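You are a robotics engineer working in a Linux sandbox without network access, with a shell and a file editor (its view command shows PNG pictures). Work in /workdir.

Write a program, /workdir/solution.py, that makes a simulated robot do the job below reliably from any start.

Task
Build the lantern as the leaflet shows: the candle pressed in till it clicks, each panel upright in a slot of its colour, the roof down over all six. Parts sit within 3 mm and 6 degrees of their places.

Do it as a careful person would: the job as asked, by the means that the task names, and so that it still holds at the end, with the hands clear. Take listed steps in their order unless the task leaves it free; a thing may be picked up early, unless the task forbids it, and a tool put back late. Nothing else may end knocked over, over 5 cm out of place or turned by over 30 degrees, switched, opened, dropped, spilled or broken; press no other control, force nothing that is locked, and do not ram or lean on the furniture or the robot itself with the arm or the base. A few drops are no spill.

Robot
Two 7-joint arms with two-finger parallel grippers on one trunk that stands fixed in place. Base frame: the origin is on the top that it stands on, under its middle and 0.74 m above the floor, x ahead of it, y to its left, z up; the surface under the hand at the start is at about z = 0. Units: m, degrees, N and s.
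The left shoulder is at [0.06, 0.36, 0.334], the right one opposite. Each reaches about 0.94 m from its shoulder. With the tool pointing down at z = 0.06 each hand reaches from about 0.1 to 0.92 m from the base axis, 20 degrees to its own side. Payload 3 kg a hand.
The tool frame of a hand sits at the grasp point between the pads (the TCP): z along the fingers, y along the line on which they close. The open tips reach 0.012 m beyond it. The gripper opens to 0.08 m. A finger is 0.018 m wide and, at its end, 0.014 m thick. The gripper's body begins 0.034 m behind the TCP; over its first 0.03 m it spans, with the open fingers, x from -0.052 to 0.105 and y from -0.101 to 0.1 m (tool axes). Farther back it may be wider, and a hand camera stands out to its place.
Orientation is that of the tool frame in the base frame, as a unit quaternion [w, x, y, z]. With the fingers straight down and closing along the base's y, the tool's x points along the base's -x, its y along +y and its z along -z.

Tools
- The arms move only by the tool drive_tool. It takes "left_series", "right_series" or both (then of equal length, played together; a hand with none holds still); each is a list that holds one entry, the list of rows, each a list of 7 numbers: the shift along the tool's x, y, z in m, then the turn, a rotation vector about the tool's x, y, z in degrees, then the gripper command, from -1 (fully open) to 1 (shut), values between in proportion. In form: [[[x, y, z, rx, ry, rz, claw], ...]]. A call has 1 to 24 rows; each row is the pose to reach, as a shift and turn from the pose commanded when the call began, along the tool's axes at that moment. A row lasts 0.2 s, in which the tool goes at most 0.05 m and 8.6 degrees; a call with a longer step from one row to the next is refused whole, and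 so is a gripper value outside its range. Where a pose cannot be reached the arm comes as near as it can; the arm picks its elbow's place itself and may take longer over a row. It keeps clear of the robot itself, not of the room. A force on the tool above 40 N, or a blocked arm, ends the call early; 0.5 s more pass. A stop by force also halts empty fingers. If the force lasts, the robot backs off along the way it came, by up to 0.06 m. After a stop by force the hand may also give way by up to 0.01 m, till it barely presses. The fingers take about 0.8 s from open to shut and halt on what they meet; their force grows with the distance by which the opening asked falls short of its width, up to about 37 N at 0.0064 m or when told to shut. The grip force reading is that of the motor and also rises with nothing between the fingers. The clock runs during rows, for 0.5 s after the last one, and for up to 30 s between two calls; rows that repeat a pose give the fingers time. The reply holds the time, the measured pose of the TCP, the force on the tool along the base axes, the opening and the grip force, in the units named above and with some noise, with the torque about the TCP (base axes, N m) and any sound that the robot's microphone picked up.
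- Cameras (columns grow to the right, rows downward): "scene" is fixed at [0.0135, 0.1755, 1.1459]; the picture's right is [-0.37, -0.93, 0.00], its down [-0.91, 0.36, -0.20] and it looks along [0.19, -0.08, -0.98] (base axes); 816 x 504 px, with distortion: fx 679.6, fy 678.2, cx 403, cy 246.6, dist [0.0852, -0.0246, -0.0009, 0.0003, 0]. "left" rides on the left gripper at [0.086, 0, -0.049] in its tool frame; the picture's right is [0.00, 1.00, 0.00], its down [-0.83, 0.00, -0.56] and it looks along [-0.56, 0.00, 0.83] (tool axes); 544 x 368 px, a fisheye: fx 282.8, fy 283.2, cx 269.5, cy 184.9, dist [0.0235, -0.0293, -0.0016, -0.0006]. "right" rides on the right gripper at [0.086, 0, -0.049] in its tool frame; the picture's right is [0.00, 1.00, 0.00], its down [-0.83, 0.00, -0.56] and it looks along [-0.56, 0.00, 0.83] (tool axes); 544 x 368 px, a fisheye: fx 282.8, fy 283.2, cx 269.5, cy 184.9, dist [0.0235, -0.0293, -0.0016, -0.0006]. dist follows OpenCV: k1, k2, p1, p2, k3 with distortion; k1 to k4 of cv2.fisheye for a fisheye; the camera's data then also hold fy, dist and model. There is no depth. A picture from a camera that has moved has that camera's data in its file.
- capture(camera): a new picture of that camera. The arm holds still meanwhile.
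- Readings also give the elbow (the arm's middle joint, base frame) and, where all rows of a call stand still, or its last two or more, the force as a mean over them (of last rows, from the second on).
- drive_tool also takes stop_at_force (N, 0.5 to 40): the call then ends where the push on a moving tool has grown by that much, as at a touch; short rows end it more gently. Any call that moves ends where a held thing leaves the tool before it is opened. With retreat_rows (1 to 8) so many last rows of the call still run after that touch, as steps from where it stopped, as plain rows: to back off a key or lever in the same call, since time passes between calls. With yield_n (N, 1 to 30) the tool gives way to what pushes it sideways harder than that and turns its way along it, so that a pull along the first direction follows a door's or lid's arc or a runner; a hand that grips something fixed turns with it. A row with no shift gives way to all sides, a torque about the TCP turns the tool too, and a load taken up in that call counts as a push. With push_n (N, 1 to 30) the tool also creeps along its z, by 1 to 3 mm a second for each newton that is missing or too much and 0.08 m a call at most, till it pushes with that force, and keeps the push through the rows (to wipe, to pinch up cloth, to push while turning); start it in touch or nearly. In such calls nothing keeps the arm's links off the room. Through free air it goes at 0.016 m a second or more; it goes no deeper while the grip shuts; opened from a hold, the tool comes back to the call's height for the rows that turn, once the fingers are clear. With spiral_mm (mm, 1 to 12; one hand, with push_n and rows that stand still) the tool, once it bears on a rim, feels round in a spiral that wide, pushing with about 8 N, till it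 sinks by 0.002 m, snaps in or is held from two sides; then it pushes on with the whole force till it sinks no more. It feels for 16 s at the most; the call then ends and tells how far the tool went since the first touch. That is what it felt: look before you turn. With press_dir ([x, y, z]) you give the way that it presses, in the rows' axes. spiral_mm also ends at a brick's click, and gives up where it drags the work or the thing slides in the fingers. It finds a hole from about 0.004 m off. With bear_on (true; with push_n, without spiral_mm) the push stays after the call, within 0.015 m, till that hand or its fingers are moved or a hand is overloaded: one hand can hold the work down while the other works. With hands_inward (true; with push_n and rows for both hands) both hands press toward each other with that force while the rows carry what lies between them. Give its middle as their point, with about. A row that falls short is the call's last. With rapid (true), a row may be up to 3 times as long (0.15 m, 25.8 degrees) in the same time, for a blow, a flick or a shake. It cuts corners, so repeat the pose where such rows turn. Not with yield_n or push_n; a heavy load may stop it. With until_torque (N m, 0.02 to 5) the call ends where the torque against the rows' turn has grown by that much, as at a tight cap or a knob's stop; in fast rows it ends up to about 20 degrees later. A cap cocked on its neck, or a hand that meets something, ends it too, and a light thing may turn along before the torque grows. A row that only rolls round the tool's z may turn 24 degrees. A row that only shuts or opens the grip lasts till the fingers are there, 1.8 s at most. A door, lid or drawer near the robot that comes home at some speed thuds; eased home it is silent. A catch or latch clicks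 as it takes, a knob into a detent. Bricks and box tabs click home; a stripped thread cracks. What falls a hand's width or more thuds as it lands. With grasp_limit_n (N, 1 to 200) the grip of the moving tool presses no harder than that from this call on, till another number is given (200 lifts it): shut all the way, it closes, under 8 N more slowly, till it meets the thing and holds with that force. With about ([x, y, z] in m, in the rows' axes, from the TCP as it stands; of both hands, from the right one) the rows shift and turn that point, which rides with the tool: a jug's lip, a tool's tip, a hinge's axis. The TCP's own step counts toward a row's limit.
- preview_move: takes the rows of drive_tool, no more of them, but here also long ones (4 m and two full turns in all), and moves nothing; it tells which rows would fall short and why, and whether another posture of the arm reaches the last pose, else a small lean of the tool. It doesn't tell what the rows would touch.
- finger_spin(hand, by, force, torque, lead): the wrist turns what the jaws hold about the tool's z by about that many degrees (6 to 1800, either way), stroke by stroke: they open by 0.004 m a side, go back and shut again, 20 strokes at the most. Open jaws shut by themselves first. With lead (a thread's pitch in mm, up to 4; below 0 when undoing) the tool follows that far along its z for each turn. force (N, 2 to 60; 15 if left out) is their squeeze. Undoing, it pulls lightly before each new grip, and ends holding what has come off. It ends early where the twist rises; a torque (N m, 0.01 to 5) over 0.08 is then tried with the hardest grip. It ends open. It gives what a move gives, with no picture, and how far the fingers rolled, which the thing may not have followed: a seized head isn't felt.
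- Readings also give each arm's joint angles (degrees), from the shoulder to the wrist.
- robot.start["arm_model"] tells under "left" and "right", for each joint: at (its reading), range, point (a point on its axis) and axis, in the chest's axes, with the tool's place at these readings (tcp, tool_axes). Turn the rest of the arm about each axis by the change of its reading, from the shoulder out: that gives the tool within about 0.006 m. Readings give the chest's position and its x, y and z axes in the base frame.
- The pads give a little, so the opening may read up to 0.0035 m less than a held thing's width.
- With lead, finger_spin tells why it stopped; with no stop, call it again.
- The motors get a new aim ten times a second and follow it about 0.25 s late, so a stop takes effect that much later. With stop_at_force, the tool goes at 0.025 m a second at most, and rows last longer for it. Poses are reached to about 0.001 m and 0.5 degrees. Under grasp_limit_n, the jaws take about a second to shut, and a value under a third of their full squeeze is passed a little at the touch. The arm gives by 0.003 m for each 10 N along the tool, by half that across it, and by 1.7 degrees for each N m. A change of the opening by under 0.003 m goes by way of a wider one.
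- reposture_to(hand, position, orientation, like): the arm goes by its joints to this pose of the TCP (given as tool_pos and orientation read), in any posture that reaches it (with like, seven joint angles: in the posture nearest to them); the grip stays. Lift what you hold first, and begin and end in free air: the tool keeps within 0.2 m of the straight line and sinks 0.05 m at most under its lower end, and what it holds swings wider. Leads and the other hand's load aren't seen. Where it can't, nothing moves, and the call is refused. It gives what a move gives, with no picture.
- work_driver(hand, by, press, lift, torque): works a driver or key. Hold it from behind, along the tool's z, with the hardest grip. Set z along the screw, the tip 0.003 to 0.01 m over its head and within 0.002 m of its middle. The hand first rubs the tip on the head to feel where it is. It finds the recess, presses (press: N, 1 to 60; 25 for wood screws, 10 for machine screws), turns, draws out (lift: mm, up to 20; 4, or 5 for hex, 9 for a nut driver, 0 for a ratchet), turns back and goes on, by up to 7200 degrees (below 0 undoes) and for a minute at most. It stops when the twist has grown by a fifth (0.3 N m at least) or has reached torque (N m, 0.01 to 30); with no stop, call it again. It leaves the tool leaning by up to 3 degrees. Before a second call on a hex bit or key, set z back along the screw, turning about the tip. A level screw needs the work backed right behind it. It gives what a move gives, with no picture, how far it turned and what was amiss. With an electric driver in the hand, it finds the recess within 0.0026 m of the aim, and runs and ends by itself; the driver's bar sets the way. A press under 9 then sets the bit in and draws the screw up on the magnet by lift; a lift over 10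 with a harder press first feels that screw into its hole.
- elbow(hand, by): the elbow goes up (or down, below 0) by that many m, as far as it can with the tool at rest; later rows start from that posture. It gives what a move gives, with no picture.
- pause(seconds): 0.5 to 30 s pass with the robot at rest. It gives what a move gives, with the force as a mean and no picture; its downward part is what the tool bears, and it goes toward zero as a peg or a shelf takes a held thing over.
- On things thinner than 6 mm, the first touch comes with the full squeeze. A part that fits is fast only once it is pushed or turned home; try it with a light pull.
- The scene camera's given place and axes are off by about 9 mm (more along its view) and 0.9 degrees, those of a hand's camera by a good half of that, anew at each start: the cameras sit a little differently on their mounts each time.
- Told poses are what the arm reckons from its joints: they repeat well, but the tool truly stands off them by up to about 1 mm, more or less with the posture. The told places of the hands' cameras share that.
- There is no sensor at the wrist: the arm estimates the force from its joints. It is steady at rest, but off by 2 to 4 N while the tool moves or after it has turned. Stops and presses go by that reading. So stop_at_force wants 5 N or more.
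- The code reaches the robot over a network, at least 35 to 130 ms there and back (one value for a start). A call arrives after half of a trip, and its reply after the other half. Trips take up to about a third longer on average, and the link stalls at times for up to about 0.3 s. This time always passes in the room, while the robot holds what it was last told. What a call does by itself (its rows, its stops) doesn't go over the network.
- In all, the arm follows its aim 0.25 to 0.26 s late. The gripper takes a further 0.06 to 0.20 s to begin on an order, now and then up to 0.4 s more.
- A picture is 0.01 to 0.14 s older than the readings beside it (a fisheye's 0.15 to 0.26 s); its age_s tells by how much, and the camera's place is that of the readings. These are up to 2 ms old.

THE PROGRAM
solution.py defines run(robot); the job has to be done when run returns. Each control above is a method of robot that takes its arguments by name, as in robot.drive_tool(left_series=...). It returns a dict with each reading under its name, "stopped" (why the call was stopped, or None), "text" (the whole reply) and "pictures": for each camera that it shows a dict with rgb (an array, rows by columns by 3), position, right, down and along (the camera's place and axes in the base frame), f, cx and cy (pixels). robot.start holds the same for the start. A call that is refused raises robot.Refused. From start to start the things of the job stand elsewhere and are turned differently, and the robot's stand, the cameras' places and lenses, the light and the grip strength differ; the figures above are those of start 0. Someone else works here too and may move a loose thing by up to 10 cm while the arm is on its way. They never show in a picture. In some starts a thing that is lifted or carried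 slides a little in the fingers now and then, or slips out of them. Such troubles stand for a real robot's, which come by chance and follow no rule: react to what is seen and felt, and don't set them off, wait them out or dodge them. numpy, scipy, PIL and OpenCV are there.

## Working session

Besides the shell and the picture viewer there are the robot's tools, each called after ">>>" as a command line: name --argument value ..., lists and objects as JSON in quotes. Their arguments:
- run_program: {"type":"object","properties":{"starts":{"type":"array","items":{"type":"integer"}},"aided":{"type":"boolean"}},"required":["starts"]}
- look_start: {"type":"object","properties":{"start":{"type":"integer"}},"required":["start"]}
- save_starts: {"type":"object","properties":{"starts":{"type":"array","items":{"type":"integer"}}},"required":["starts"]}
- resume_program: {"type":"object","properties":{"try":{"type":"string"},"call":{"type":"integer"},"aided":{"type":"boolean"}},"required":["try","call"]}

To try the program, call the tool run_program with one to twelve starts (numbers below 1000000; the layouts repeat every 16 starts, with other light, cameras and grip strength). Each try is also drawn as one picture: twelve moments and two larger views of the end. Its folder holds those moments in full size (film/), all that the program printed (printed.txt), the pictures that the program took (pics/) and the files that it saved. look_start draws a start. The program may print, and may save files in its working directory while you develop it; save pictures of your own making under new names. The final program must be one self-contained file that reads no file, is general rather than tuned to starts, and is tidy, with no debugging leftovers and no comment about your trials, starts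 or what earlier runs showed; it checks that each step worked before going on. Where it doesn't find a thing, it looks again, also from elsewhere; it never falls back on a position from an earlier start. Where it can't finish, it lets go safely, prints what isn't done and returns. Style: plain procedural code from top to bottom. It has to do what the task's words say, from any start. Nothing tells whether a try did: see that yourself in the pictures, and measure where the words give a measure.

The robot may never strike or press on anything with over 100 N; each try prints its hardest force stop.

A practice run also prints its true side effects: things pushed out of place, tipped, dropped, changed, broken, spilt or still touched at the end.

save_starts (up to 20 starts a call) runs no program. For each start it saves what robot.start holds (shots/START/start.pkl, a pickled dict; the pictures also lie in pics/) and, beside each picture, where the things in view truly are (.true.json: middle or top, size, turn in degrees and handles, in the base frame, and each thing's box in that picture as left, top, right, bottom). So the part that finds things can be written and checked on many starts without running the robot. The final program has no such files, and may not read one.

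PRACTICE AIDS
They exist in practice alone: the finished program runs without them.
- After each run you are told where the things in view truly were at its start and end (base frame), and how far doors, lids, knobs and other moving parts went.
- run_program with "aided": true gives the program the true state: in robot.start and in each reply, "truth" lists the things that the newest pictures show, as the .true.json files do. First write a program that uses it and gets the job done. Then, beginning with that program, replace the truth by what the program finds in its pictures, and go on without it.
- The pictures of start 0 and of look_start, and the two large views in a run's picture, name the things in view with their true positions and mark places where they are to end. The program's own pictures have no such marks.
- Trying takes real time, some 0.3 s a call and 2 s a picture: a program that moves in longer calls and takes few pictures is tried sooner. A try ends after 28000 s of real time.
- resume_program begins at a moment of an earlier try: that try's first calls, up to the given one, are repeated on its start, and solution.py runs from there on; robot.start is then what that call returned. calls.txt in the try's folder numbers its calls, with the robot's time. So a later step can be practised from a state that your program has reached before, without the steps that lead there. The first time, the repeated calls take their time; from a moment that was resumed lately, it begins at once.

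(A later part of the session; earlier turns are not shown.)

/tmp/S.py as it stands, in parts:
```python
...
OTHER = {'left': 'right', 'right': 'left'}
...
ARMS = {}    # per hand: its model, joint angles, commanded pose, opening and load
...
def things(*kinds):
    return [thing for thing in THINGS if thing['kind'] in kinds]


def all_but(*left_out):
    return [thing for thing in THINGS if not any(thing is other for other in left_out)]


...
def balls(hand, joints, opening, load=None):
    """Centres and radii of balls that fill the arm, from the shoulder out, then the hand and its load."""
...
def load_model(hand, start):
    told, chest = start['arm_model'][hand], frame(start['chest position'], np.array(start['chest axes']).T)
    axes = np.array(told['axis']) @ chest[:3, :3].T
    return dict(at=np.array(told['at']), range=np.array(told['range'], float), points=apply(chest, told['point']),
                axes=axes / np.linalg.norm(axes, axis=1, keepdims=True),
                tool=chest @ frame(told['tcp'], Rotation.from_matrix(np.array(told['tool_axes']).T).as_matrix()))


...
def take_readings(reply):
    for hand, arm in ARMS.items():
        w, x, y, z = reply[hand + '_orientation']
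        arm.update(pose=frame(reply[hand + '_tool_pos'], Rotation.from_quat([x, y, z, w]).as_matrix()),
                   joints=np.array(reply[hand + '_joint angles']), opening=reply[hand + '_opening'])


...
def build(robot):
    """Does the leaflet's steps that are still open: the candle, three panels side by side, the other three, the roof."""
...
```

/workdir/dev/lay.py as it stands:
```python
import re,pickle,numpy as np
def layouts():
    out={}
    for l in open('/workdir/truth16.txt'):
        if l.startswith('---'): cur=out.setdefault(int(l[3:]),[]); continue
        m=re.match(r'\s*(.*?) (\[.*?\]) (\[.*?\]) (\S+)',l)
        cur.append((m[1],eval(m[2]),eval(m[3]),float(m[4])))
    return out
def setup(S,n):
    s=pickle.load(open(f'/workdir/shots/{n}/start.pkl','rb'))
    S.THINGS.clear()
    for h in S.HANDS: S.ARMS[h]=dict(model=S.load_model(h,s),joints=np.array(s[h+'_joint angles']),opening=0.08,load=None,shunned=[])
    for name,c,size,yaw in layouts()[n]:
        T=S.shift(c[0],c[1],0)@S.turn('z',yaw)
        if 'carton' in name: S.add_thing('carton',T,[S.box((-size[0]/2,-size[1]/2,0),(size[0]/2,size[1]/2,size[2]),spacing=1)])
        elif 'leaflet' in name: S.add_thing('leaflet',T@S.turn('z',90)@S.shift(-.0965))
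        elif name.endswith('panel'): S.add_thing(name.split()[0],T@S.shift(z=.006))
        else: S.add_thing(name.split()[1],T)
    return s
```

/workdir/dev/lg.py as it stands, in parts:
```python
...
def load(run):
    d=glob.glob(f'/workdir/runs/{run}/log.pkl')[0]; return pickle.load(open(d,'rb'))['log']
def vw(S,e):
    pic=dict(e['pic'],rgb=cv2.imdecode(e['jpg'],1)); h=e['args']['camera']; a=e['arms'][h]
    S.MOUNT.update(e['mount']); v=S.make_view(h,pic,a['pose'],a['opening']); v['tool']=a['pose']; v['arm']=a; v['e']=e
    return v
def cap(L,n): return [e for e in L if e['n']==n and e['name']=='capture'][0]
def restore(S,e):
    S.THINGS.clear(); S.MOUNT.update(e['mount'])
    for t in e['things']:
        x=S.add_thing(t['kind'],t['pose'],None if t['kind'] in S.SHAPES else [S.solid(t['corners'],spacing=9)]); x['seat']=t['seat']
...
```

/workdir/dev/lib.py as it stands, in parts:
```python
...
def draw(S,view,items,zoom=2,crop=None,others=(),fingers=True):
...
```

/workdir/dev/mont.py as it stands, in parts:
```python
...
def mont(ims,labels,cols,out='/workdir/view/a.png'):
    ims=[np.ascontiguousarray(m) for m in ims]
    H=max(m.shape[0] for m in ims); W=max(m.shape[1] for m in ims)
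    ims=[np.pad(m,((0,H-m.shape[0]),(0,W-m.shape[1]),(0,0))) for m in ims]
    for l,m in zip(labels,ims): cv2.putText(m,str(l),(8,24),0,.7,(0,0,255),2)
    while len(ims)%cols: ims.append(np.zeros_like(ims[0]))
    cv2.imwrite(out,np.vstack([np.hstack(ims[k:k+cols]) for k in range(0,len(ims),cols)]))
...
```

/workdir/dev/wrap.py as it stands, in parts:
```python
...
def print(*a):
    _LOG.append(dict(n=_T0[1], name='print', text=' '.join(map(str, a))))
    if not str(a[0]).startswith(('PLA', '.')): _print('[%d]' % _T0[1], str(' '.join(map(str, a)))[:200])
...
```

View /workdir/start0/pics/000_scene.png

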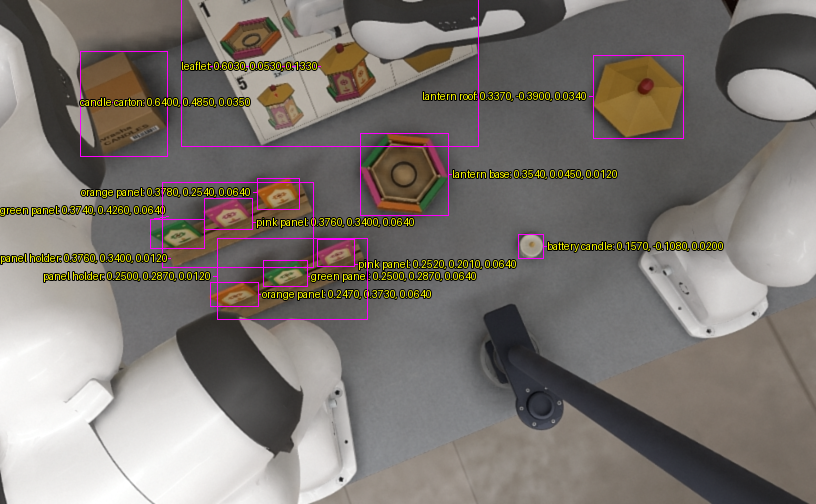

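```bash
cd /workdir/dev; python - <<'E'
from lay import *
for n,l in layouts().items():
    print(n,' '.join('%s(%.2f,%.2f,%d)'%(name.split()[-1][:4] if 'panel' not in name or 'holder' in name else name[0].upper(),c[0],c[1],y) for name,c,s,y in l))
E
python lg.py 016_start4 | head -80; python lg.py 016_start7 | head -80
```

```text
0 cand(0.16,-0.11,-159) cart(0.64,0.48,-84) G(0.25,0.29,-88) G(0.37,0.43,-89) base(0.35,0.04,-178) roof(0.34,-0.39,140) leaf(0.60,0.05,-87) O(0.25,0.37,-88) O(0.38,0.25,-89) hold(0.25,0.29,-88) hold(0.38,0.34,-89) P(0.25,0.20,-88) P(0.38,0.34,-89)
1 cand(0.30,-0.47,-98) cart(0.59,0.34,-84) G(0.14,0.09,-90) G(0.29,0.24,-85) base(0.27,-0.08,100) cart(0.58,-0.59,-94) roof(0.23,-0.32,-148) leaf(0.56,-0.16,-91) O(0.14,0.17,-90) O(0.31,0.07,-85) hold(0.30,0.16,-85) P(0.14,0.00,-90) P(0.30,0.16,-85)
2 cand(0.40,0.01,-23) cart(0.64,0.48,-84) G(0.28,0.25,-93) G(0.39,0.34,-90) base(0.25,-0.00,-104) roof(0.18,-0.23,-178) leaf(0.56,0.10,-87) O(0.29,0.34,-93) O(0.39,0.17,-90) hold(0.28,0.25,-93) hold(0.39,0.26,-90) P(0.28,0.17,-93) P(0.39,0.26,-90)
3 cand(0.44,-0.40,-163) cart(0.64,0.34,-84) G(0.21,0.09,-95) G(0.43,0.21,-116) base(0.34,-0.22,-19) cart(0.63,-0.59,-94) roof(0.26,-0.43,99) leaf(0.60,-0.15,-86) O(0.22,0.17,-95) O(0.35,0.05,-116) hold(0.39,0.13,-116) P(0.20,-0.00,-95) P(0.39,0.13,-116)
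4 cand(0.42,-0.06,-47) cart(0.64,0.48,-84) G(0.27,0.30,-114) G(0.40,0.31,-79) base(0.19,0.06,-81) roof(0.31,-0.32,-147) leaf(0.59,-0.00,-89) O(0.30,0.38,-114) O(0.43,0.14,-79) hold(0.27,0.30,-114) hold(0.42,0.23,-79) P(0.23,0.22,-114) P(0.42,0.23,-79)
5 cand(0.08,-0.16,39) cart(0.59,0.34,-84) G(0.14,0.14,-111) G(0.39,0.18,-105) base(0.29,-0.19,-87) cart(0.58,-0.59,-94) roof(0.29,-0.43,-180) leaf(0.56,-0.21,-87) O(0.17,0.22,-111) O(0.35,0.01,-105) hold(0.37,0.10,-105) P(0.11,0.06,-111) P(0.37,0.10,-105)
6 cand(0.16,-0.17,-88) cart(0.64,0.34,-84) G(0.26,0.12,-65) G(0.38,0.20,-90) base(0.34,-0.15,-130) cart(0.63,-0.59,-94) roof(0.40,-0.54,47) leaf(0.60,-0.04,-93) O(0.22,0.20,-65) O(0.38,0.03,-90) hold(0.26,0.12,-65) hold(0.38,0.11,-90) P(0.29,0.04,-65) P(0.38,0.11,-90)
7 cand(0.24,-0.39,-137) cart(0.64,0.28,-84) G(0.19,0.11,-104) G(0.37,0.21,-89) base(0.27,-0.18,46) cart(0.63,-0.65,-94) roof(0.42,-0.58,84) leaf(0.59,-0.16,-91) O(0.21,0.19,-104) O(0.37,0.04,-89) hold(0.37,0.13,-89) P(0.17,0.02,-104) P(0.37,0.13,-89)
8 cand(0.35,-0.17,-122) cart(0.59,0.34,-84) G(0.23,0.12,-80) G(0.35,0.26,-83) base(0.18,-0.16,-98) roof(0.24,-0.46,56) leaf(0.54,-0.05,-97) O(0.22,0.21,-80) O(0.37,0.08,-83) hold(0.23,0.12,-80) hold(0.36,0.17,-83) P(0.25,0.04,-80) P(0.36,0.17,-83)
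9 cand(0.33,-0.05,10) cart(0.64,0.43,-84) G(0.17,0.11,-88) G(0.35,0.26,-72) base(0.17,-0.17,157) cart(0.63,-0.49,-94) roof(0.35,-0.46,-77) leaf(0.57,-0.14,-87) O(0.17,0.20,-88) O(0.40,0.10,-72) hold(0.17,0.11,-88) hold(0.38,0.18,-72) P(0.18,0.03,-88) P(0.38,0.18,-72)
10 cand(0.42,-0.46,-111) cart(0.64,0.43,-84) G(0.27,0.28,-73) G(0.38,0.35,-90) base(0.27,-0.12,-128) cart(0.63,-0.49,-94) roof(0.22,-0.43,57) leaf(0.55,0.01,-90) O(0.25,0.37,-73) O(0.38,0.17,-90) hold(0.27,0.28,-73) hold(0.38,0.26,-90) P(0.30,0.20,-73) P(0.38,0.26,-90)
11 cand(0.13,-0.08,-146) cart(0.64,0.39,-84) G(0.28,0.16,-107) G(0.40,0.29,-92) base(0.35,-0.15,59) cart(0.63,-0.55,-94) roof(0.24,-0.35,-175) leaf(0.58,-0.08,-94) O(0.31,0.24,-107) O(0.39,0.12,-92) hold(0.40,0.21,-92) P(0.26,0.08,-107) P(0.40,0.21,-92)
12 cand(0.38,-0.33,-84) cart(0.64,0.34,-84) G(0.18,0.06,-70) G(0.40,0.21,-99) base(0.28,-0.16,167) cart(0.63,-0.59,-94) roof(0.25,-0.47,166) leaf(0.60,-0.21,-87) O(0.15,0.14,-70) O(0.37,0.04,-99) hold(0.39,0.12,-99) P(0.21,-0.02,-70) P(0.39,0.12,-99)
13 cand(0.17,-0.03,55) cart(0.64,0.34,-84) G(0.27,0.14,-89) G(0.39,0.16,-77) base(0.35,-0.20,97) roof(0.22,-0.39,-93) leaf(0.60,-0.22,-91) O(0.27,0.23,-89) O(0.43,-0.01,-77) hold(0.27,0.14,-89) hold(0.41,0.07,-77) P(0.27,0.06,-89) P(0.41,0.07,-77)
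14 cand(0.21,-0.26,173) cart(0.64,0.34,-84) G(0.23,0.16,-79) G(0.42,0.15,-79) base(0.22,-0.12,-53) cart(0.63,-0.59,-94) roof(0.36,-0.46,-137) leaf(0.60,-0.17,-90) O(0.21,0.24,-79) O(0.45,-0.01,-79) hold(0.23,0.16,-79) hold(0.43,0.07,-79) P(0.24,0.07,-79) P(0.43,0.07,-79)
15 cand(0.13,-0.22,129) cart(0.59,0.28,-84) G(0.14,0.01,-77) G(0.27,0.18,-71) base(0.29,-0.24,-166) cart(0.58,-0.65,-94) roof(0.22,-0.52,33) leaf(0.55,-0.22,-89) O(0.12,0.09,-77) O(0.32,0.02,-71) hold(0.30,0.10,-71) P(0.16,-0.07,-77) P(0.30,0.10,-71)
28    fit ['base'] [185.8  54.9  -0. ] 99.0 d [ 3.1  1.8 -0. ] [-0. -0.  3.] [0.68 0.71 0.67 0.51 0.81 0.65]
38    fit ['base'] [186.2  54.9  -0. ] 99.0 d [-0.  -0.4 -0. ] [-0.   0.  -0.1] [0.63 0.71 0.77 0.79 0.62 0.6 ]
38    fit ['base'] [185.9  54.8  -0. ] 99.0 d [-0.   0.4 -0. ] [-0.  0.  0.] [0.79 0.6  0.6  0.49 0.81 0.64]
38    fit ['roof'] [ 313.1 -321.9    0. ] 33.1 d [ 1.  -0.4  0. ] [-0.   0.   3.1] [0.   0.95 0.97 1.   0.99 0.99]
38    fit ['holder'] [416.1 227.3  -0. ] 101.4 d [13.1 -2.1 -0. ] [-0.   0.   2.4] [0.62 0.7  0.5  0.56 0.54 0.56]
38    fit ['holder'] [267.3 298.5   0. ] 65.5 d [5.9 7.7 0. ] [-0.   0.  -0.5] [0.5  0.55 0.66 0.66 0.61 0.5 ]
38    fit ['candle'] [417.2 -58.4   0. ] 22.1 d [1.2 3.6 0. ] [-0.  -0.  22.1] [0.87 0.84 0.92 0.71 0.87 0.95]
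38    fit ['green'] [399.4 311.6   5.9] 100.8 d [ 5.3 -2.2 -0.1] [0.  0.  1.8] [0.7  0.43 0.76 0.   0.3  0.72]
38    fit ['green'] [268.2 298.3   6. ] 66.2 d [ 3.9  1.8 -0. ] [-0.5 -0.   3.2] [0.37 0.53 0.53 0.   0.67 0.39]
38    fit ['pink'] [231.7 220.1   6. ] 65.3 d [1.7 1.2 0. ] [-0.2  0.   2.3] [0.45 0.62 0.91 0.   0.53 0.62]
38    fit ['pink'] [415.6 227.3   6.1] 100.9 d [ 4.9 -2.4  0.1] [0.2 0.  1.9] [0.64 0.61 0.91 0.   0.52 0.78]
38    fit ['orange'] [303.9 376.5   6. ] 65.9 d [ 5.7  3.1 -0. ] [-0.6 -0.   2.9] [0.86 0.72 0.29 0.   0.87 0.43]
38    fit ['orange'] [433.  142.6   6. ] 101.5 d [ 4.1 -3.7  0. ] [0.  0.  2.5] [0.7  0.94 0.93 0.41 0.74 0.97]
38    >> PLAN candle [ 0.417 -0.058] right 1.1
45    fit ['candle'] [417.6 -57.2   0. ] 28.8 d [0.9 1.  0. ] [ 0.  -0.   6.7] [0.]
45    >> the candle is not where it was
66    fit ['base'] [186.2  54.5  -0. ] 99.0 d [-1.5 -0.  -0. ] [-0.  0.  3.] [0.76 0.58 0.67 0.2  0.71 0.64]
66    fit ['roof'] [ 312.9 -321.8    0. ] 33.1 d [-1.9 -0.8  0. ] [ 0.  -0.  -2.9] [0.   0.68 0.97 0.37 1.   1.  ]
66    fit ['holder'] [267.3 298.3   0. ] 65.5 d [-3.3  8.1  0. ] [-0.   0.  -0.5] [0.65 0.59 0.62 0.   0.58 0.6 ]
66    fit ['holder'] [416.  227.7   0. ] 101.4 d [4.4 3.1 0. ] [-0.  -0.  -0.6] [0.61 0.47 0.52 0.65 0.52 0.42]
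66    fit ['candle'] [417.2 -58.6   0. ] 4.8 d [ 1.2 -0.6  0. ] [-0.  -0.   4.8] [0.89 0.84 0.97 0.35 0.84 0.95]
66    fit ['green'] [398.9 312.1   6. ] 101.6 d [-1.7  1.4  0. ] [0.2 0.  2.6] [0.84 0.77 0.72 0.   0.36 0.76]
66    fit ['green'] [268.  297.7   6. ] 65.8 d [-2.9 -3.7  0. ] [-0.5  0.   2.8] [0.55 0.47 0.44 0.   0.46 0.56]
66    fit ['pink'] [231.9 219.    6. ] 65.7 d [-1.8 -3.  -0. ] [-0.3  0.1  2.7] [0.62 0.72 0.62 0.   0.51 0.66]
66    fit ['pink'] [412.2 226.    6. ] 100.2 d [-3.1  6.3  0. ] [2.2 0.  1.2] [0.79 0.82 0.71 0.   0.49 0.58]
66    fit ['orange'] [302.8 377.7   6. ] 65.6 d [ 0.1 -0.9 -0. ] [ 0.  -0.   2.6] [0.85 0.85 0.62 0.   0.63 0.67]
66    fit ['orange'] [432.2 143.4   6. ] 100.7 d [-0.   3.8  0. ] [0.7 0.1 1.7] [0.01 0.7  0.86 0.2  0.74 0.98]
66    >> PLAN candle [ 0.417 -0.059] right 0.7
70    fit ['candle'] [418.1 -58.4   0. ] 16.0 d [1.  0.1 0. ] [ 0.  -0.  11.3] [0.]
70    >> the candle is not where it was
93    fit ['base'] [186.  55.  -0.] 99.1 d [-0.8  2.1 -0. ] [-0.   0.   3.1] [0.78 0.63 0.61 0.49 0.74 0.67]
93    fit ['roof'] [ 313.2 -321.5    0. ] 33.1 d [-2.4 -2.6  0. ] [-0.   0.   3.1] [0.   0.94 0.96 1.   0.99 0.99]
93    fit ['holder'] [416.1 227.6   0. ] 101.5 d [2.8 5.5 0. ] [-0.   0.  -0.5] [0.56 0.62 0.46 0.59 0.54 0.55]
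93    fit ['holder'] [267.4 298.7  -0. ] 65.6 d [-4.7  7.3 -0. ] [-0.   0.  -0.4] [0.57 0.57 0.64 0.62 0.61 0.57]
93    fit ['candle'] [417.4 -57.8   0. ] 3.5 d [-0.6  0.2  0. ] [-0.  -0.   3.5] [0.84 0.79 0.87 0.58 0.87 1.  ]
93    fit ['green'] [268.3 298.4   6. ] 65.9 d [-0.4 -2.8 -0. ] [-0.6 -0.   2.9] [0.48 0.49 0.53 0.   0.7  0.39]
93    fit ['green'] [399.  311.7   6. ] 100.9 d [-0.4 -1.   0. ] [-0.   0.   1.9] [0.69 0.45 0.78 0.   0.38 0.75]
93    fit ['pink'] [231.5 220.3   6.1] 65.7 d [-0.8 -2.1  0.1] [-0.2  0.   2.7] [0.46 0.69 0.91 0.   0.44 0.6 ]
93    fit ['pink'] [415.1 227.5   6.1] 101.0 d [-0.7 -1.   0.1] [ 0.2 -0.   2. ] [0.66 0.64 0.89 0.   0.44 0.77]
93    fit ['orange'] [302.7 376.9   6. ] 65.7 d [-0.7 -1.1 -0. ] [-0.1 -0.   2.7] [0.86 0.83 0.24 0.   0.8  0.51]
93    fit ['orange'] [433.2 143.1   6.1] 101.9 d [-1.1 -1.   0.1] [-0.1  0.   2.9] [0.67 0.84 0.98 0.41 0.64 1.  ]
93    >> PLAN candle [ 0.417 -0.058] right 0.7
97    fit ['candle'] [418.1 -58.3   0. ] 11.5 d [ 0.7 -0.5  0. ] [-0. -0.  8.] [0.]
97    >> the candle is not where it was
118    fit ['base'] [186.  55.  -0.] 99.1 d [-0.8  2.1 -0. ] [-0.   0.   3.1] [0.69 0.62 0.69 0.6  0.69 0.63]
118    fit ['roof'] [ 312.9 -321.6    0. ] 33.2 d [-1.7 -0.9  0. ] [0.  0.  3.2] [0.   0.94 0.93 0.99 1.   0.99]
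118    fit ['holder'] [267.1 299.7  -0. ] 65.5 d [-3.9  8.  -0. ] [-0.  -0.  -0.5] [0.65 0.61 0.64 0.   0.58 0.71]
118    fit ['holder'] [416.  228.1   0. ] 101.4 d [3.3 5.5 0. ] [-0.   0.  -0.6] [0.59 0.51 0.45 0.58 0.48 0.49]
118    fit ['candle'] [417.1 -58.3   0. ] 2.8 d [ 1.1 -0.3  0. ] [-0.  -0.   2.8] [0.86 1.   0.95 0.74 0.84 0.95]
118    fit ['green'] [266.8 299.7   6. ] 65.7 d [-1.7 -1.7 -0. ] [ 0.3 -0.   2.7] [0.55 0.51 0.48 0.   0.53 0.62]
118    fit ['green'] [398.7 311.8   6. ] 101.9 d [-2.   1.6  0. ] [0.2 0.  2.9] [0.78 0.78 0.74 0.   0.38 0.75]
118    fit ['pink'] [231.9 220.2   6. ] 65.8 d [-0.8 -2.5 -0. ] [-0.2 -0.   2.8] [0.51 0.68 0.7  0.   0.54 0.7 ]
118    fit ['pink'] [413.3 227.    6. ] 100.4 d [-2.2  5.1  0. ] [ 1.6 -0.   1.4] [0.68 0.87 0.76 0.   0.53 0.55]
118    fit ['orange'] [302.8 378.8   6. ] 65.8 d [ 1.  -0.3 -0. ] [ 0.1 -0.1  2.8] [0.85 0.86 0.57 0.   0.62 0.72]
118    fit ['orange'] [432.3 143.3   6.1] 101.1 d [-0.4  1.8  0.1] [ 0.5 -0.   2.1] [0.18 0.83 0.86 0.13 0.7  1.  ]
118    >> PLAN candle [ 0.417 -0.058] right 0.7
122    fit ['candle'] [418. -58.   0.] 47.0 d [0.9 0.2 0. ] [-0.  -0.  44.1] [0.84]
132    fit ['candle'] [186.9  53.1  52.6] 59.2 d [-1.  -0.   1.1] [-0.   0.1  0. ] [0.91]
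132    fit ['base'] [185.7  54.6   0. ] 99.2 d [-0.4  0.4  0. ] [-0.  0.  0.] [0.59]
135 drive r [0.1861, 0.0559, 0.0276] F [-1.3, 0.5, 0.8] op 0.0368 t 240.5 stopped in row 7 (right hand): the force on the tool changed by as much as was asked; the commanded pose now lies on the row's line, as far along as the tool got heard: snap | stopped in row 7 (right hand): the force on the tool changed by as much as was asked; the commanded pose now lies on the row's line, as far along as the tool got
140    fit ['base'] [185.6  54.8   0. ] 99.2 d [0.2 0.1 0. ] [-0.  -0.   0.1] [0.61]
140    fit ['candle'] [185.9  55.3   7.1] 59.2 d [ 0.6 -0.   1.1] [0.1 0.  0. ] [0.89]
140    >> PLACED candle [ 0.0006 -0.      0.0011] 0.1 [0.89]
141    >> PLAN orange [0.303 0.379] right 0.9
147    fit ['orange'] [302.9 378.    6. ] 65.4 d [-0.7 -0.5  0. ] [-0.1 -0.  -0.5] [0.78]
158    fit ['orange'] [214.5 129.3  50.4] -20.8 d [ 0.  -0.1  0. ] [-0.1 -0.   0. ] [0.74]
158    fit ['base'] [186.   54.7   0. ] 99.0 d [-0.2 -0.5 -0. ] [ 0.  -0.  -0.2] [0.82]
161 drive r [0.205, 0.1036, 0.1071] F [1.7, 0.7, 1.4] op 0.0035 t 277.3 stopped in row 9 (right hand): the force on the tool changed by as much as was asked; the commanded pose now lies on the row's line, as far along as the tool got stopped in row 9 (right hand): the force on the tool changed by as much as was asked; the commanded pose now lies on the row's line, as far along as the tool got
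166    fit ['base'] [185.8  54.4   0. ] 99.0 d [-0.2  0.3  0. ] [0. 0. 0.] [0.83]
166    fit ['orange'] [207.6 100.5   6.3] -20.4 d [ 3.8 -1.4  0.3] [-0.7 -1.5  0.6] [0.64]
166    >> PLACED orange [ 0.0038 -0.0014  0.0003] 1.8 [0.64]
167    >> PLAN pink [0.232 0.22 ] right 0.6
171    fit ['pink'] [231.8 220.8   6. ] 65.5 d [0.6 0.3 0. ] [ 0.1  0.  -0.4] [0.71]
180    fit ['pink'] [264.3  67.2  51. ] 99.1 d [-0.   0.2  0. ] [ 0.2  0.  -0. ] [0.96]
180    fit ['base'] [186.   54.3   0. ] 99.0 d [-0.1 -0.2  0. ] [ 0.  0. -0.] [0.71]
183 drive r [0.2376, 0.0631, 0.1077] F [0.6, 0.4, -0.9] op 0.0035 t 305.0 stopped in row 9 (right hand): the force on the tool changed by as much as was asked; the commanded pose now lies on the row's line, as far along as the tool got stopped in row 9 (right hand): the force on the tool changed by as much as was asked; the commanded pose now lies on the row's line, as far along as the tool got
188    fit ['base'] [186.1  54.3   0. ] 99.0 d [-0.  -0.1  0. ] [-0.  0. -0.] [0.69]
188    fit ['pink'] [238.1  62.8   7. ] 98.9 d [ 0.3 -0.5  1. ] [-0.1 -0.3 -0.1] [0.62]
188    >> PLACED pink [ 0.0003 -0.0005  0.001 ] 0.3 [0.62]
189    >> PLAN green [0.399 0.312] right 0.5
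28    fit ['base'] [ 267.4 -175.7   -0. ] 46.0 d [-4.4  2.3 -0. ] [ 0.  0. -2.] [0.63 0.69 0.79 0.71 0.71 0.71]
39    fit ['base'] [ 267.1 -174.6   -0. ] 45.9 d [ 0.6  1.  -0. ] [-0.   0.  -0.1] [0.68 0.7  0.52 0.76 0.79 0.8 ]
39    fit ['base'] [ 267.1 -175.1   -0. ] 46.0 d [-0.3 -0.4 -0. ] [-0.  0.  0.] [0.77 0.8  0.8  0.7  0.66 0.68]
39    fit ['roof'] [ 416.5 -585.1    0. ] 24.7 d [ 0.2 -1.2  0. ] [-0.   0.   6.7] [0.   1.   0.99 1.   0.94 0.98]
39    fit ['holder'] [368.7 128.6  -0. ] 90.8 d [-3.4  5.3 -0. ] [0.  0.  0.8] [0.55 0.56 0.55 0.5  0.56 0.48]
39    fit ['holder'] [191.7 107.1  -0. ] 76.0 d [-5.9  2.9 -0. ] [0. 0. 1.] [0.5  0.58 0.55 0.65 0.59 0.65]
39    fit ['candle'] [ 243.4 -388.5    0. ] 9.9 d [-2.6 -0.5  0. ] [-0.   0.   9.9] [0.   0.84 0.95 0.76 1.   1.  ]
39    fit ['green'] [191.  107.2   6. ] 76.2 d [-1.   0.9 -0. ] [ 0.3  0.  -4.8] [0.3  0.56 0.62 0.44 0.55 0.61]
39    fit ['green'] [368.5 214.9   6. ] 90.6 d [-1.1 -2.5 -0. ] [-0.3 -0.   0.6] [0.54 0.72 0.83 0.   0.34 0.75]
39    fit ['pink'] [170.6  23.5   6. ] 75.7 d [-0.7  1.3  0. ] [ 0.1  0.  -5.3] [0.47 0.71 0.8  0.57 0.61 0.67]
39    fit ['pink'] [369.1 128.8   6.1] 90.7 d [1.  0.8 0.1] [-0.2  0.  -8.3] [0.47 0.81 0.98 0.   0.67 0.82]
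39    fit ['orange'] [370.2  42.5   6.1] 90.6 d [-1.5  3.8  0.1] [-0.1  0.1  0.6] [0.64 0.87 0.99 0.59 0.77 1.  ]
39    fit ['orange'] [212.7 190.4   6. ] 76.3 d [-1.8  1.   0. ] [-0.3  0.  -4.7] [0.61 0.77 0.82 0.76 0.95 0.57]
39    >> PLAN candle [ 0.243 -0.389] left 1.3
45    fit ['candle'] [ 242.9 -387.4    0. ] 41.3 d [-0.3  1.2  0. ] [ 0.   0.  31.5] [0.03]
45    >> the candle is not where it was
66    fit ['base'] [ 267.5 -175.2    0. ] 45.9 d [-1.2 -0.5  0. ] [-0.  -0.  -2.1] [0.68 0.68 0.74 0.79 0.65 0.75]
66    fit ['roof'] [ 416.  -585.1    0. ] 24.4 d [ 0.4 -5.5  0. ] [-0.   0.   6.4] [0.   0.   0.95 1.   0.99 0.99]
66    fit ['holder'] [368.8 128.3   0. ] 90.7 d [ 6.1 -3.2  0. ] [-0.  -0.  -2.3] [0.57 0.54 0.54 0.52 0.53 0.56]
66    fit ['holder'] [191.8 106.8  -0. ] 76.1 d [-2.8  5.6 -0. ] [ 0.  -0.   1.1] [0.43 0.57 0.66 0.55 0.59 0.62]
66    fit ['candle'] [ 243.2 -387.9    0. ] 16.9 d [-0.8  0.1  0. ] [ 0.   0.  16.9] [0.   0.95 0.95 0.71 0.92 0.95]
66    fit ['green'] [192.3 106.7   6. ] 76.7 d [-0.9 -2.4 -0. ] [-0.   0.  -4.3] [0.2  0.55 0.66 0.   0.64 0.67]
66    fit ['green'] [367.6 214.3   6. ] 91.1 d [ 0.3  0.4 -0. ] [ 0.3 -0.   1.1] [0.23 0.85 0.75 0.   0.42 0.79]
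66    fit ['pink'] [172.4  23.3   6. ] 76.0 d [ 0.7 -4.4  0. ] [-0.9  0.   4. ] [0.2  0.75 0.82 0.2  0.49 0.63]
66    fit ['pink'] [368.1 128.4   6. ] 90.8 d [0.4 1.9 0. ] [ 0.6 -0.   0.8] [0.37 0.74 0.72 0.   0.48 0.85]
66    fit ['orange'] [213.  190.8   6. ] 76.6 d [-0.8 -1.3  0. ] [-0.3  0.1  4.6] [0.67 0.9  0.75 0.   0.71 0.76]
66    fit ['orange'] [370.2  42.1   6.1] 90.7 d [-1.9  1.8  0.1] [0.2 0.1 0.7] [0.   0.59 0.95 0.39 0.85 1.  ]
66    >> PLAN candle [ 0.243 -0.388] left 1.9
74    fit ['candle'] [ 243.2 -387.6    0. ] 10.9 d [0.1 0.3 0. ] [ 0.   0.  -5.9] [0.]
74    >> the candle is not where it was
96    fit ['base'] [ 267.3 -175.7   -0. ] 45.9 d [-3.   0.9 -0. ] [-0.   0.  -2.1] [0.75 0.8  0.8  0.69 0.69 0.72]
96    fit ['roof'] [ 416.3 -586.6   -0. ] 24.6 d [-1.8 -6.4 -0. ] [-0.   0.   6.6] [0.   1.   0.99 1.   0.94 0.98]
96    fit ['holder'] [191.9 106.8  -0. ] 76.0 d [-2.   3.7 -0. ] [ 0. -0. -2.] [0.49 0.56 0.57 0.6  0.61 0.71]
96    fit ['holder'] [368.9 127.8  -0. ] 90.9 d [-0.1  3.1 -0. ] [ 0.  -0.  -2.1] [0.5  0.53 0.48 0.55 0.61 0.49]
96    fit ['candle'] [ 243.2 -389.     0. ] -2.7 d [-0.8 -1.   0. ] [-0.   0.  -2.7] [0.   0.84 0.92 0.92 0.97 0.97]
96    fit ['green'] [367.6 214.    6. ] 91.1 d [ 0.  -1.6 -0. ] [0.1 0.  1.1] [0.48 0.67 0.82 0.   0.34 0.77]
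96    fit ['green'] [190.8 106.9   6. ] 76.7 d [-0.9 -1.  -0. ] [ 0.5  0.  -4.3] [0.39 0.54 0.61 0.36 0.64 0.59]
96    fit ['pink'] [170.3  23.2   6. ] 75.5 d [ 1.2 -0.1  0. ] [ 0.2  0.  -5.5] [0.32 0.74 0.75 0.36 0.56 0.66]
96    fit ['pink'] [368.5 128.3   6.1] 90.5 d [ 0.3 -0.5  0.1] [-0.1 -0.   0.5] [0.49 0.82 0.99 0.   0.63 0.79]
96    fit ['orange'] [370.4  42.2   6.1] 90.6 d [ 0.2 -0.4  0.1] [-0.1  0.1  0.6] [0.64 0.93 0.98 0.68 0.71 0.98]
96    fit ['orange'] [212.1 190.3   6. ] 76.7 d [ 0.3 -0.1  0. ] [ 0.   0.  -4.3] [0.62 0.76 0.84 0.83 0.95 0.66]
96    >> PLAN candle [ 0.243 -0.389] left 1.9
104    fit ['candle'] [ 243.  -387.7    0. ] -30.5 d [-0.2  1.3  0. ] [ -0.    0.  -27.8] [0.]
104    >> the candle is not where it was
125    fit ['base'] [ 267.8 -175.5   -0. ] 46.0 d [-1.1  2.  -0. ] [-0. -0. -2.] [0.64 0.67 0.73 0.78 0.62 0.8 ]
125    fit ['roof'] [ 416.1 -585.5    0. ] 24.6 d [-1.6 -5.3  0. ] [-0.  -0.   6.6] [0.   0.   0.96 1.   0.57 0.99]
125    fit ['holder'] [369.4 128.7  -0. ] 90.7 d [ 4.5 -3.6 -0. ] [ 0.  -0.  -2.3] [0.57 0.54 0.57 0.55 0.51 0.55]
125    fit ['holder'] [191.7 107.9  -0. ] 75.9 d [-2.3  8.  -0. ] [ 0.  -0.   0.9] [0.58 0.54 0.66 0.58 0.41 0.61]
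125    fit ['candle'] [ 243.7 -388.9    0. ] 5.5 d [-0.3 -0.9  0. ] [0.  0.  5.5] [0.   0.97 0.92 0.87 0.89 0.89]
125    fit ['green'] [191.3 107.2   6. ] 76.0 d [-0.5 -1.4 -0. ] [ 0.3  0.  -5. ] [0.32 0.52 0.63 0.   0.45 0.64]
125    fit ['green'] [368.8 215.4   6. ] 90.7 d [-0.6  1.2 -0. ] [-0.2 -0.   0.7] [0.28 0.92 0.76 0.   0.54 0.79]
125    fit ['pink'] [171.2  23.2   6. ] 75.4 d [-0.3 -3.3 -0. ] [-0.3  0.1 -5.6] [0.16 0.69 0.78 0.17 0.54 0.77]
125    fit ['pink'] [370.4 129.3   6. ] 90.6 d [ 1.3 -0.4  0. ] [-0.3  0.   0.6] [0.43 0.79 0.59 0.   0.65 0.9 ]
125    fit ['orange'] [212.6 191.4   6. ] 75.8 d [-0.4 -0.8 -0. ] [-0.1  0.   3.8] [0.67 0.91 0.71 0.   0.77 0.74]
125    fit ['orange'] [370.5  42.4   6. ] 91.1 d [-1.6  1.5  0. ] [0.2 0.  1.1] [0.   0.69 0.85 0.38 0.76 0.99]
125    >> PLAN candle [ 0.244 -0.389] left 1.9
133    fit ['candle'] [ 243.1 -387.6    0. ] -6.1 d [-0.5  1.4  0. ] [ -0.    0.  -11.6] [0.]
133    >> the candle is not where it was
155    fit ['base'] [ 267.3 -174.7   -0. ] 45.9 d [-1.  0. -0.] [ 0.  -0.  -2.1] [0.36 0.76 0.79 0.74 0.57 0.62]
155    fit ['roof'] [ 416.2 -584.8    0. ] 24.6 d [-0.7 -7.1  0. ] [-0.   0.   0.6] [0.   1.   1.   0.99 0.43 0.97]
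155    fit ['holder'] [192.3 108.2  -0. ] 76.0 d [-6.   0.4 -0. ] [ 0.  0. -2.] [0.15 0.58 0.58 0.58 0.62 0.61]
155    fit ['holder'] [369.7 129.1   0. ] 90.5 d [-2.9  4.3  0. ] [ 0.  -0.   0.5] [0.16 0.55 0.53 0.56 0.62 0.5 ]
155    fit ['candle'] [ 243.1 -387.5    0. ] -13.9 d [-0.9 -1.5  0. ] [ -0.    0.  -13.9] [0.   0.95 0.97 0.79 0.74 0.87]
155    fit ['green'] [369.  214.9   5.9] 91.3 d [-1.1 -1.  -0.1] [-0.3 -0.   1.3] [0.13 0.7  0.82 0.   0.29 0.75]
155    fit ['green'] [191.  108.4   6. ] 76.8 d [-1.4 -1.3 -0. ] [ 0.6 -0.  -4.2] [0.18 0.52 0.59 0.42 0.68 0.71]
155    fit ['pink'] [370.1 129.1   6. ] 91.3 d [-0.9 -2.1  0. ] [-0.3 -0.1  1.3] [0.03 0.78 1.   0.   0.63 0.82]
155    fit ['pink'] [171.3  24.8   6.1] 75.4 d [ 1.  -1.1  0.1] [ 0.  -0.  -5.6] [0.18 0.69 0.74 0.6  0.6  0.71]
155    fit ['orange'] [371.7  42.6   6. ] 89.9 d [-1.4 -3.7  0. ] [-0.6  0.1 -0.1] [0.07 0.92 0.98 0.67 0.77 0.98]
155    fit ['orange'] [212.9 191.3   6. ] 76.6 d [-0.5 -1.   0. ] [-0.1  0.1 -4.4] [0.23 0.74 0.87 0.81 0.74 0.62]
155    >> PLAN candle [ 0.243 -0.387] left 1.9
163    fit ['candle'] [ 243.8 -387.4    0. ] -3.0 d [0.7 0.3 0. ] [-0.  0. 11.] [0.]
163    >> the candle is not where it was
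```

```bash
cd /workdir; cat plotlay.py; ls view; nproc; free -m
```

```text
import json,pickle,numpy as np,cv2
S=380
tiles=[]
for i in range(16):
    d={}
    for c in ['scene','left','right']:
        for t in json.load(open(f'shots/{i}/pics/000_{c}.true.json'))['things']:
            d[(t['name'],tuple(t['centre']))]=t
    im=np.full((340,500,3),255,np.uint8)
    P=lambda x,y:(int(250-y*S),int(300-x*S))
    for t in d.values():
        c=np.array(t['centre'][:2]);a=np.radians(t['yaw']);R=np.array([[np.cos(a),-np.sin(a)],[np.sin(a),np.cos(a)]])
        if 'lantern base' in t['name'] or 'roof' in t['name']:
            pts=[c+R@np.array([np.cos(k*np.pi/3),np.sin(k*np.pi/3)])*t['size'][0]/2 for k in range(6)]
        else:
            pts=[c+R@(np.array(s)*t['size'][:2]/2) for s in [(1,1),(1,-1),(-1,-1),(-1,1)]]
        col={'green':(0,160,0),'pink':(200,0,255),'orange':(0,140,255)}.get(t['name'].split()[0],(0,0,0))
        if 'roof' in t['name']: col=(0,200,200)
        cv2.polylines(im,[np.array([P(*p) for p in pts])],True,col,1)
    s=pickle.load(open(f'shots/{i}/start.pkl','rb'))
    for h in ['left','right']:
        cv2.circle(im,P(*s[h+'_tool_pos'][:2]),4,(255,0,0),-1)
        cv2.circle(im,P(*s['arm_model'][h]['point'][0][:2]),int(.08*S),(128,128,128),1)
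    cv2.circle(im,P(0,0),3,(0,0,255),-1)
    cv2.putText(im,str(i),(5,330),0,.8,(0,0,255),2)
    cv2.rectangle(im,(0,0),(499,339),(0,0,0),1)
    tiles.append(im)
    g=lambda n:[(t['centre'][:2],t['yaw']) for t in d.values() if t['name']==n]
    print(i,'base',g('lantern base'),'candle',[a for a,b in g('battery candle')],'roof',[a for a,b in g('lantern roof')],'leaf',g('leaflet'),'sh',s['arm_model']['left']['point'][0], s['pictures']['left']['f'],s['pictures']['left']['rgb'].shape,s['pictures']['left']['model'], s['pictures']['scene']['f'])
cv2.imwrite('view/lay.png',np.vstack([np.hstack(tiles[4*k:4*k+4]) for k in range(4)]))
s=pickle.load(open('shots/13/start.pkl','rb'))
a=cv2.resize(s['pictures']['scene']['rgb'][100:380,410:700,::-1],None,fx=3,fy=3,interpolation=cv2.INTER_CUBIC)
s=pickle.load(open('shots/0/start.pkl','rb'))
b=cv2.resize(s['pictures']['right']['rgb'][::-1,::-1,::-1],None,fx=840/368,fy=840/368,interpolation=cv2.INTER_CUBIC)
cv2.imwrite('view/leaf.png',np.hstack([a,b[:840]]))
a.png
lay.png
leaf.png
m0.png
m1.png
m2.png
m3.png
2
               total        used        free      shared  buff/cache   available
Mem:            3984         384        3368          13         455        3600
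Swap:              0           0           0
```

```bash
cd /workdir/dev; cat > /tmp/c1.py <<'E'
import sys; sys.path.insert(0,'/workdir/dev')
from lg import *
S=build('ab'); ims=[];lab=[]
for run,ns in (('016_start4',(45,70,122)),('016_start7',(45,74,163))):
    L=load(run)
    for n in ns:
        e=cap(L,n); restore(S,e); v=vw(S,e); t=S.things('candle')[0]
        ims.append(draw(S,v,[(t['shape'],t['pose'])],zoom=1.2,others=S.all_but(t))); lab.append(run[4:]+':%d'%n)
mont(ims,lab,3)
E
python /tmp/c1.py; cat mont.py
```

```text
import pickle,numpy as np,cv2,sys
def mont(ims,labels,cols,out='/workdir/view/a.png'):
    ims=[np.ascontiguousarray(m) for m in ims]
    H=max(m.shape[0] for m in ims); W=max(m.shape[1] for m in ims)
    ims=[np.pad(m,((0,H-m.shape[0]),(0,W-m.shape[1]),(0,0))) for m in ims]
    for l,m in zip(labels,ims): cv2.putText(m,str(l),(8,24),0,.7,(0,0,255),2)
    while len(ims)%cols: ims.append(np.zeros_like(ims[0]))
    cv2.imwrite(out,np.vstack([np.hstack(ims[k:k+cols]) for k in range(0,len(ims),cols)]))
if __name__=='__main__':
    L=pickle.load(open(sys.argv[1],'rb')); idx=[int(a) for a in sys.argv[3:]]
    mont([L[i]['pic']['rgb'][:,:,::-1] for i in idx],idx,int(sys.argv[2]))
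```

View /workdir/view/a.png

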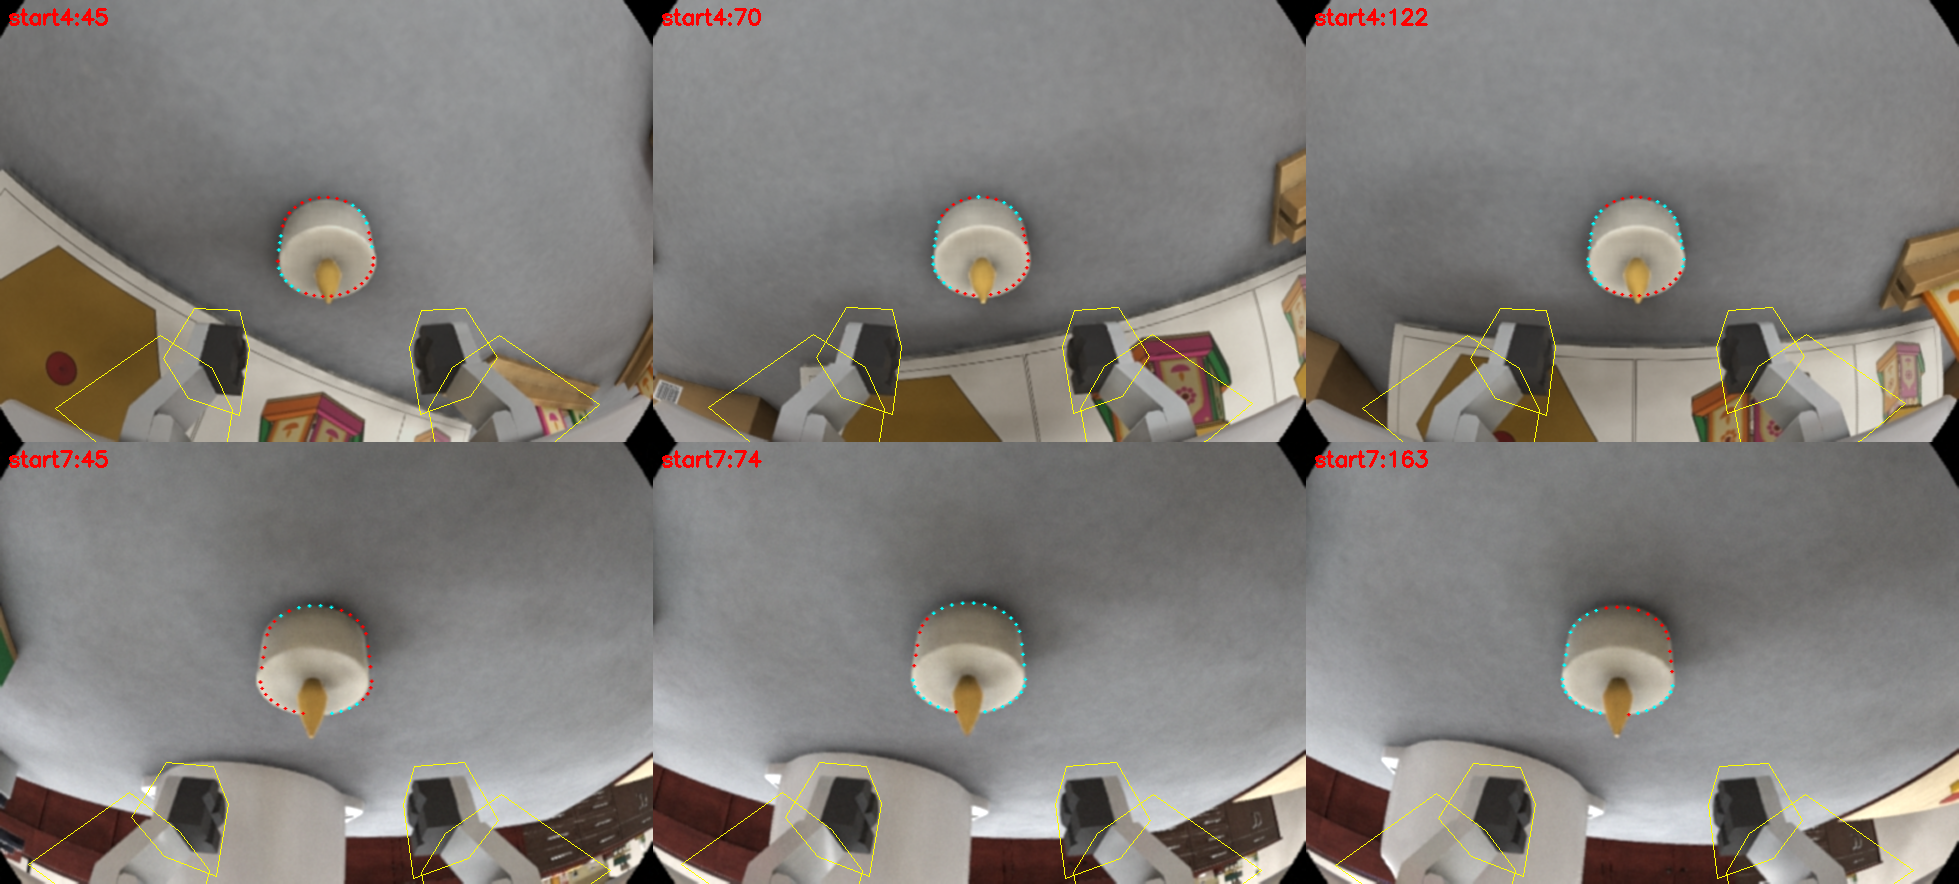

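```bash
cd /workdir/dev; cat > /tmp/c2.py <<'E'
import sys; sys.path.insert(0,'/workdir/dev')
from lg import *
S=build()
import glob
for f in sorted(glob.glob('/workdir/runs/*/log.pkl')):
    run=f.split('/')[-2]
    try: D=pickle.load(open(f,'rb')); L=D['log']; st=D['start']
    except Exception as e: continue
    if 'arm_model' not in st: continue
    for h in S.HANDS: S.ARMS[h]=dict(model=S.load_model(h,st),load=None,shunned=[])
    for e in L:
        if 'refused' in e: print(run,e['n'],'REF',e['refused'][:200])
        if 'reply' in e and "body" in e['reply'].get('text','') :
            r=e['reply']; S.take_readings(r); h=e['args'].get('hand') or ('left' if 'left_series' in e['args'] else 'right')
            c,rad=S.balls(h,S.ARMS[h]['joints'],S.ARMS[h]['opening']); c=c[0]
            out=[]
            for k,part in enumerate(S.FIXTURES):
                g=(c@part['planes'][:,:3].T+part['planes'][:,3]).max(1)-rad; g[:5]=9; out.append((round(g.min(),3),'fix%d'%k,int(g.argmin())))
            o=S.OTHER[h]; c2,r2=S.balls(o,S.ARMS[o]['joints'],0.08); d=np.linalg.norm(c[:,None]-c2[0][None],axis=2)-rad[:,None]-r2[None]
            out.append((round(d.min(),3),'other',np.unravel_index(d.argmin(),d.shape)))
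            d=np.linalg.norm(c[12:,None]-c[None,:6],axis=2)-rad[12:,None]-rad[None,:6]; out.append((round(d.min(),3),'self',np.unravel_index(d.argmin(),d.shape)))
            print(run,e['n'],h,r[h+'_tool_pos'],r[h+'_joint angles'],sorted(out)[:2]); print('    ',[l for l in e['odd'] if 'body' in l][0][:420])
E
python /tmp/c2.py
```

```text
016_start10 50 right [0.2466, 0.366, 0.1161] [42.5, 57.1, 43.3, 81.6, -39.8, 48.7, -193.4] [(np.float64(0.022), 'other', (np.int64(26), np.int64(1))), (np.float64(0.026), 'fix4', 26)]
     right hand out of reach, approached as far as the arm can: row 5 (row 5: the arm would meet the robot's body; short by 0.004 m and 0.0 degrees)
016_start10 80 right [0.246, 0.3662, 0.1164] [43.0, 56.6, 42.6, 81.9, -39.1, 48.2, -193.4] [(np.float64(0.02), 'other', (np.int64(26), np.int64(1))), (np.float64(0.024), 'fix4', 26)]
     right hand out of reach, approached as far as the arm can: row 6 (row 6: the arm would meet the robot's body; short by 0.005 m and 0.0 degrees)
016_start10 112 right [0.2468, 0.3659, 0.1159] [42.8, 56.9, 42.8, 81.7, -39.1, 48.4, -194.0] [(np.float64(0.022), 'other', (np.int64(26), np.int64(1))), (np.float64(0.026), 'fix4', 26)]
     right hand out of reach, approached as far as the arm can: row 6 (row 6: the arm would meet the robot's body; short by 0.004 m and 0.0 degrees)
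016_start10 142 right [0.2461, 0.3659, 0.1165] [41.9, 57.3, 44.0, 81.9, -40.2, 48.4, -193.4] [(np.float64(0.022), 'other', (np.int64(26), np.int64(1))), (np.float64(0.026), 'fix4', 26)]
     right hand out of reach, approached as far as the arm can: row 5 (row 5: the arm would meet the robot's body; short by 0.004 m and 0.0 degrees)
016_start10 174 right [0.2467, 0.3655, 0.1162] [42.1, 57.3, 44.0, 81.7, -40.5, 48.9, -193.5] [(np.float64(0.021), 'other', (np.int64(26), np.int64(1))), (np.float64(0.025), 'fix4', 26)]
     right hand out of reach, approached as far as the arm can: row 6 (row 6: the arm would meet the robot's body; short by 0.005 m and 0.0 degrees)
016_start5 50 left [0.0823, -0.1637, 0.112] [50.7, 23.3, 30.8, 128.5, 25.8, 39.5, -122.0] [(np.float64(0.025), 'fix2', 26), (np.float64(0.032), 'other', (np.int64(25), np.int64(1)))]
     left hand out of reach, approached as far as the arm can: row 2 (row 2: the arm would meet the robot's body; short by 0.011 m and 0.0 degrees)
016_start5 55 REF it found no way there; nothing moved
016_start5 81 left [0.0831, -0.1617, 0.0636] [52.0, 30.1, 29.4, 128.0, 24.2, 33.3, 57.3] [(np.float64(0.02), 'fix2', 39), (np.float64(0.032), 'fix3', 26)]
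     left hand out of reach, approached as far as the arm can: row 1 (row 1: the arm would meet the robot's body; short by 0.004 m and 2.0 degrees)
016_start5 86 REF it found no way there; nothing moved
016_start6 42 left [0.162, -0.1751, 0.0549] [45.2, 33.0, 31.3, 125.5, -34.2, 29.8, -179.8] [(np.float64(0.039), 'fix3', 40), (np.float64(0.048), 'other', (np.int64(40), np.int64(1)))]
     left hand out of reach, approached as far as the arm can: row 7 (row 7: the arm would meet the robot's body; short by 0.002 m and 7.0 degrees)
```

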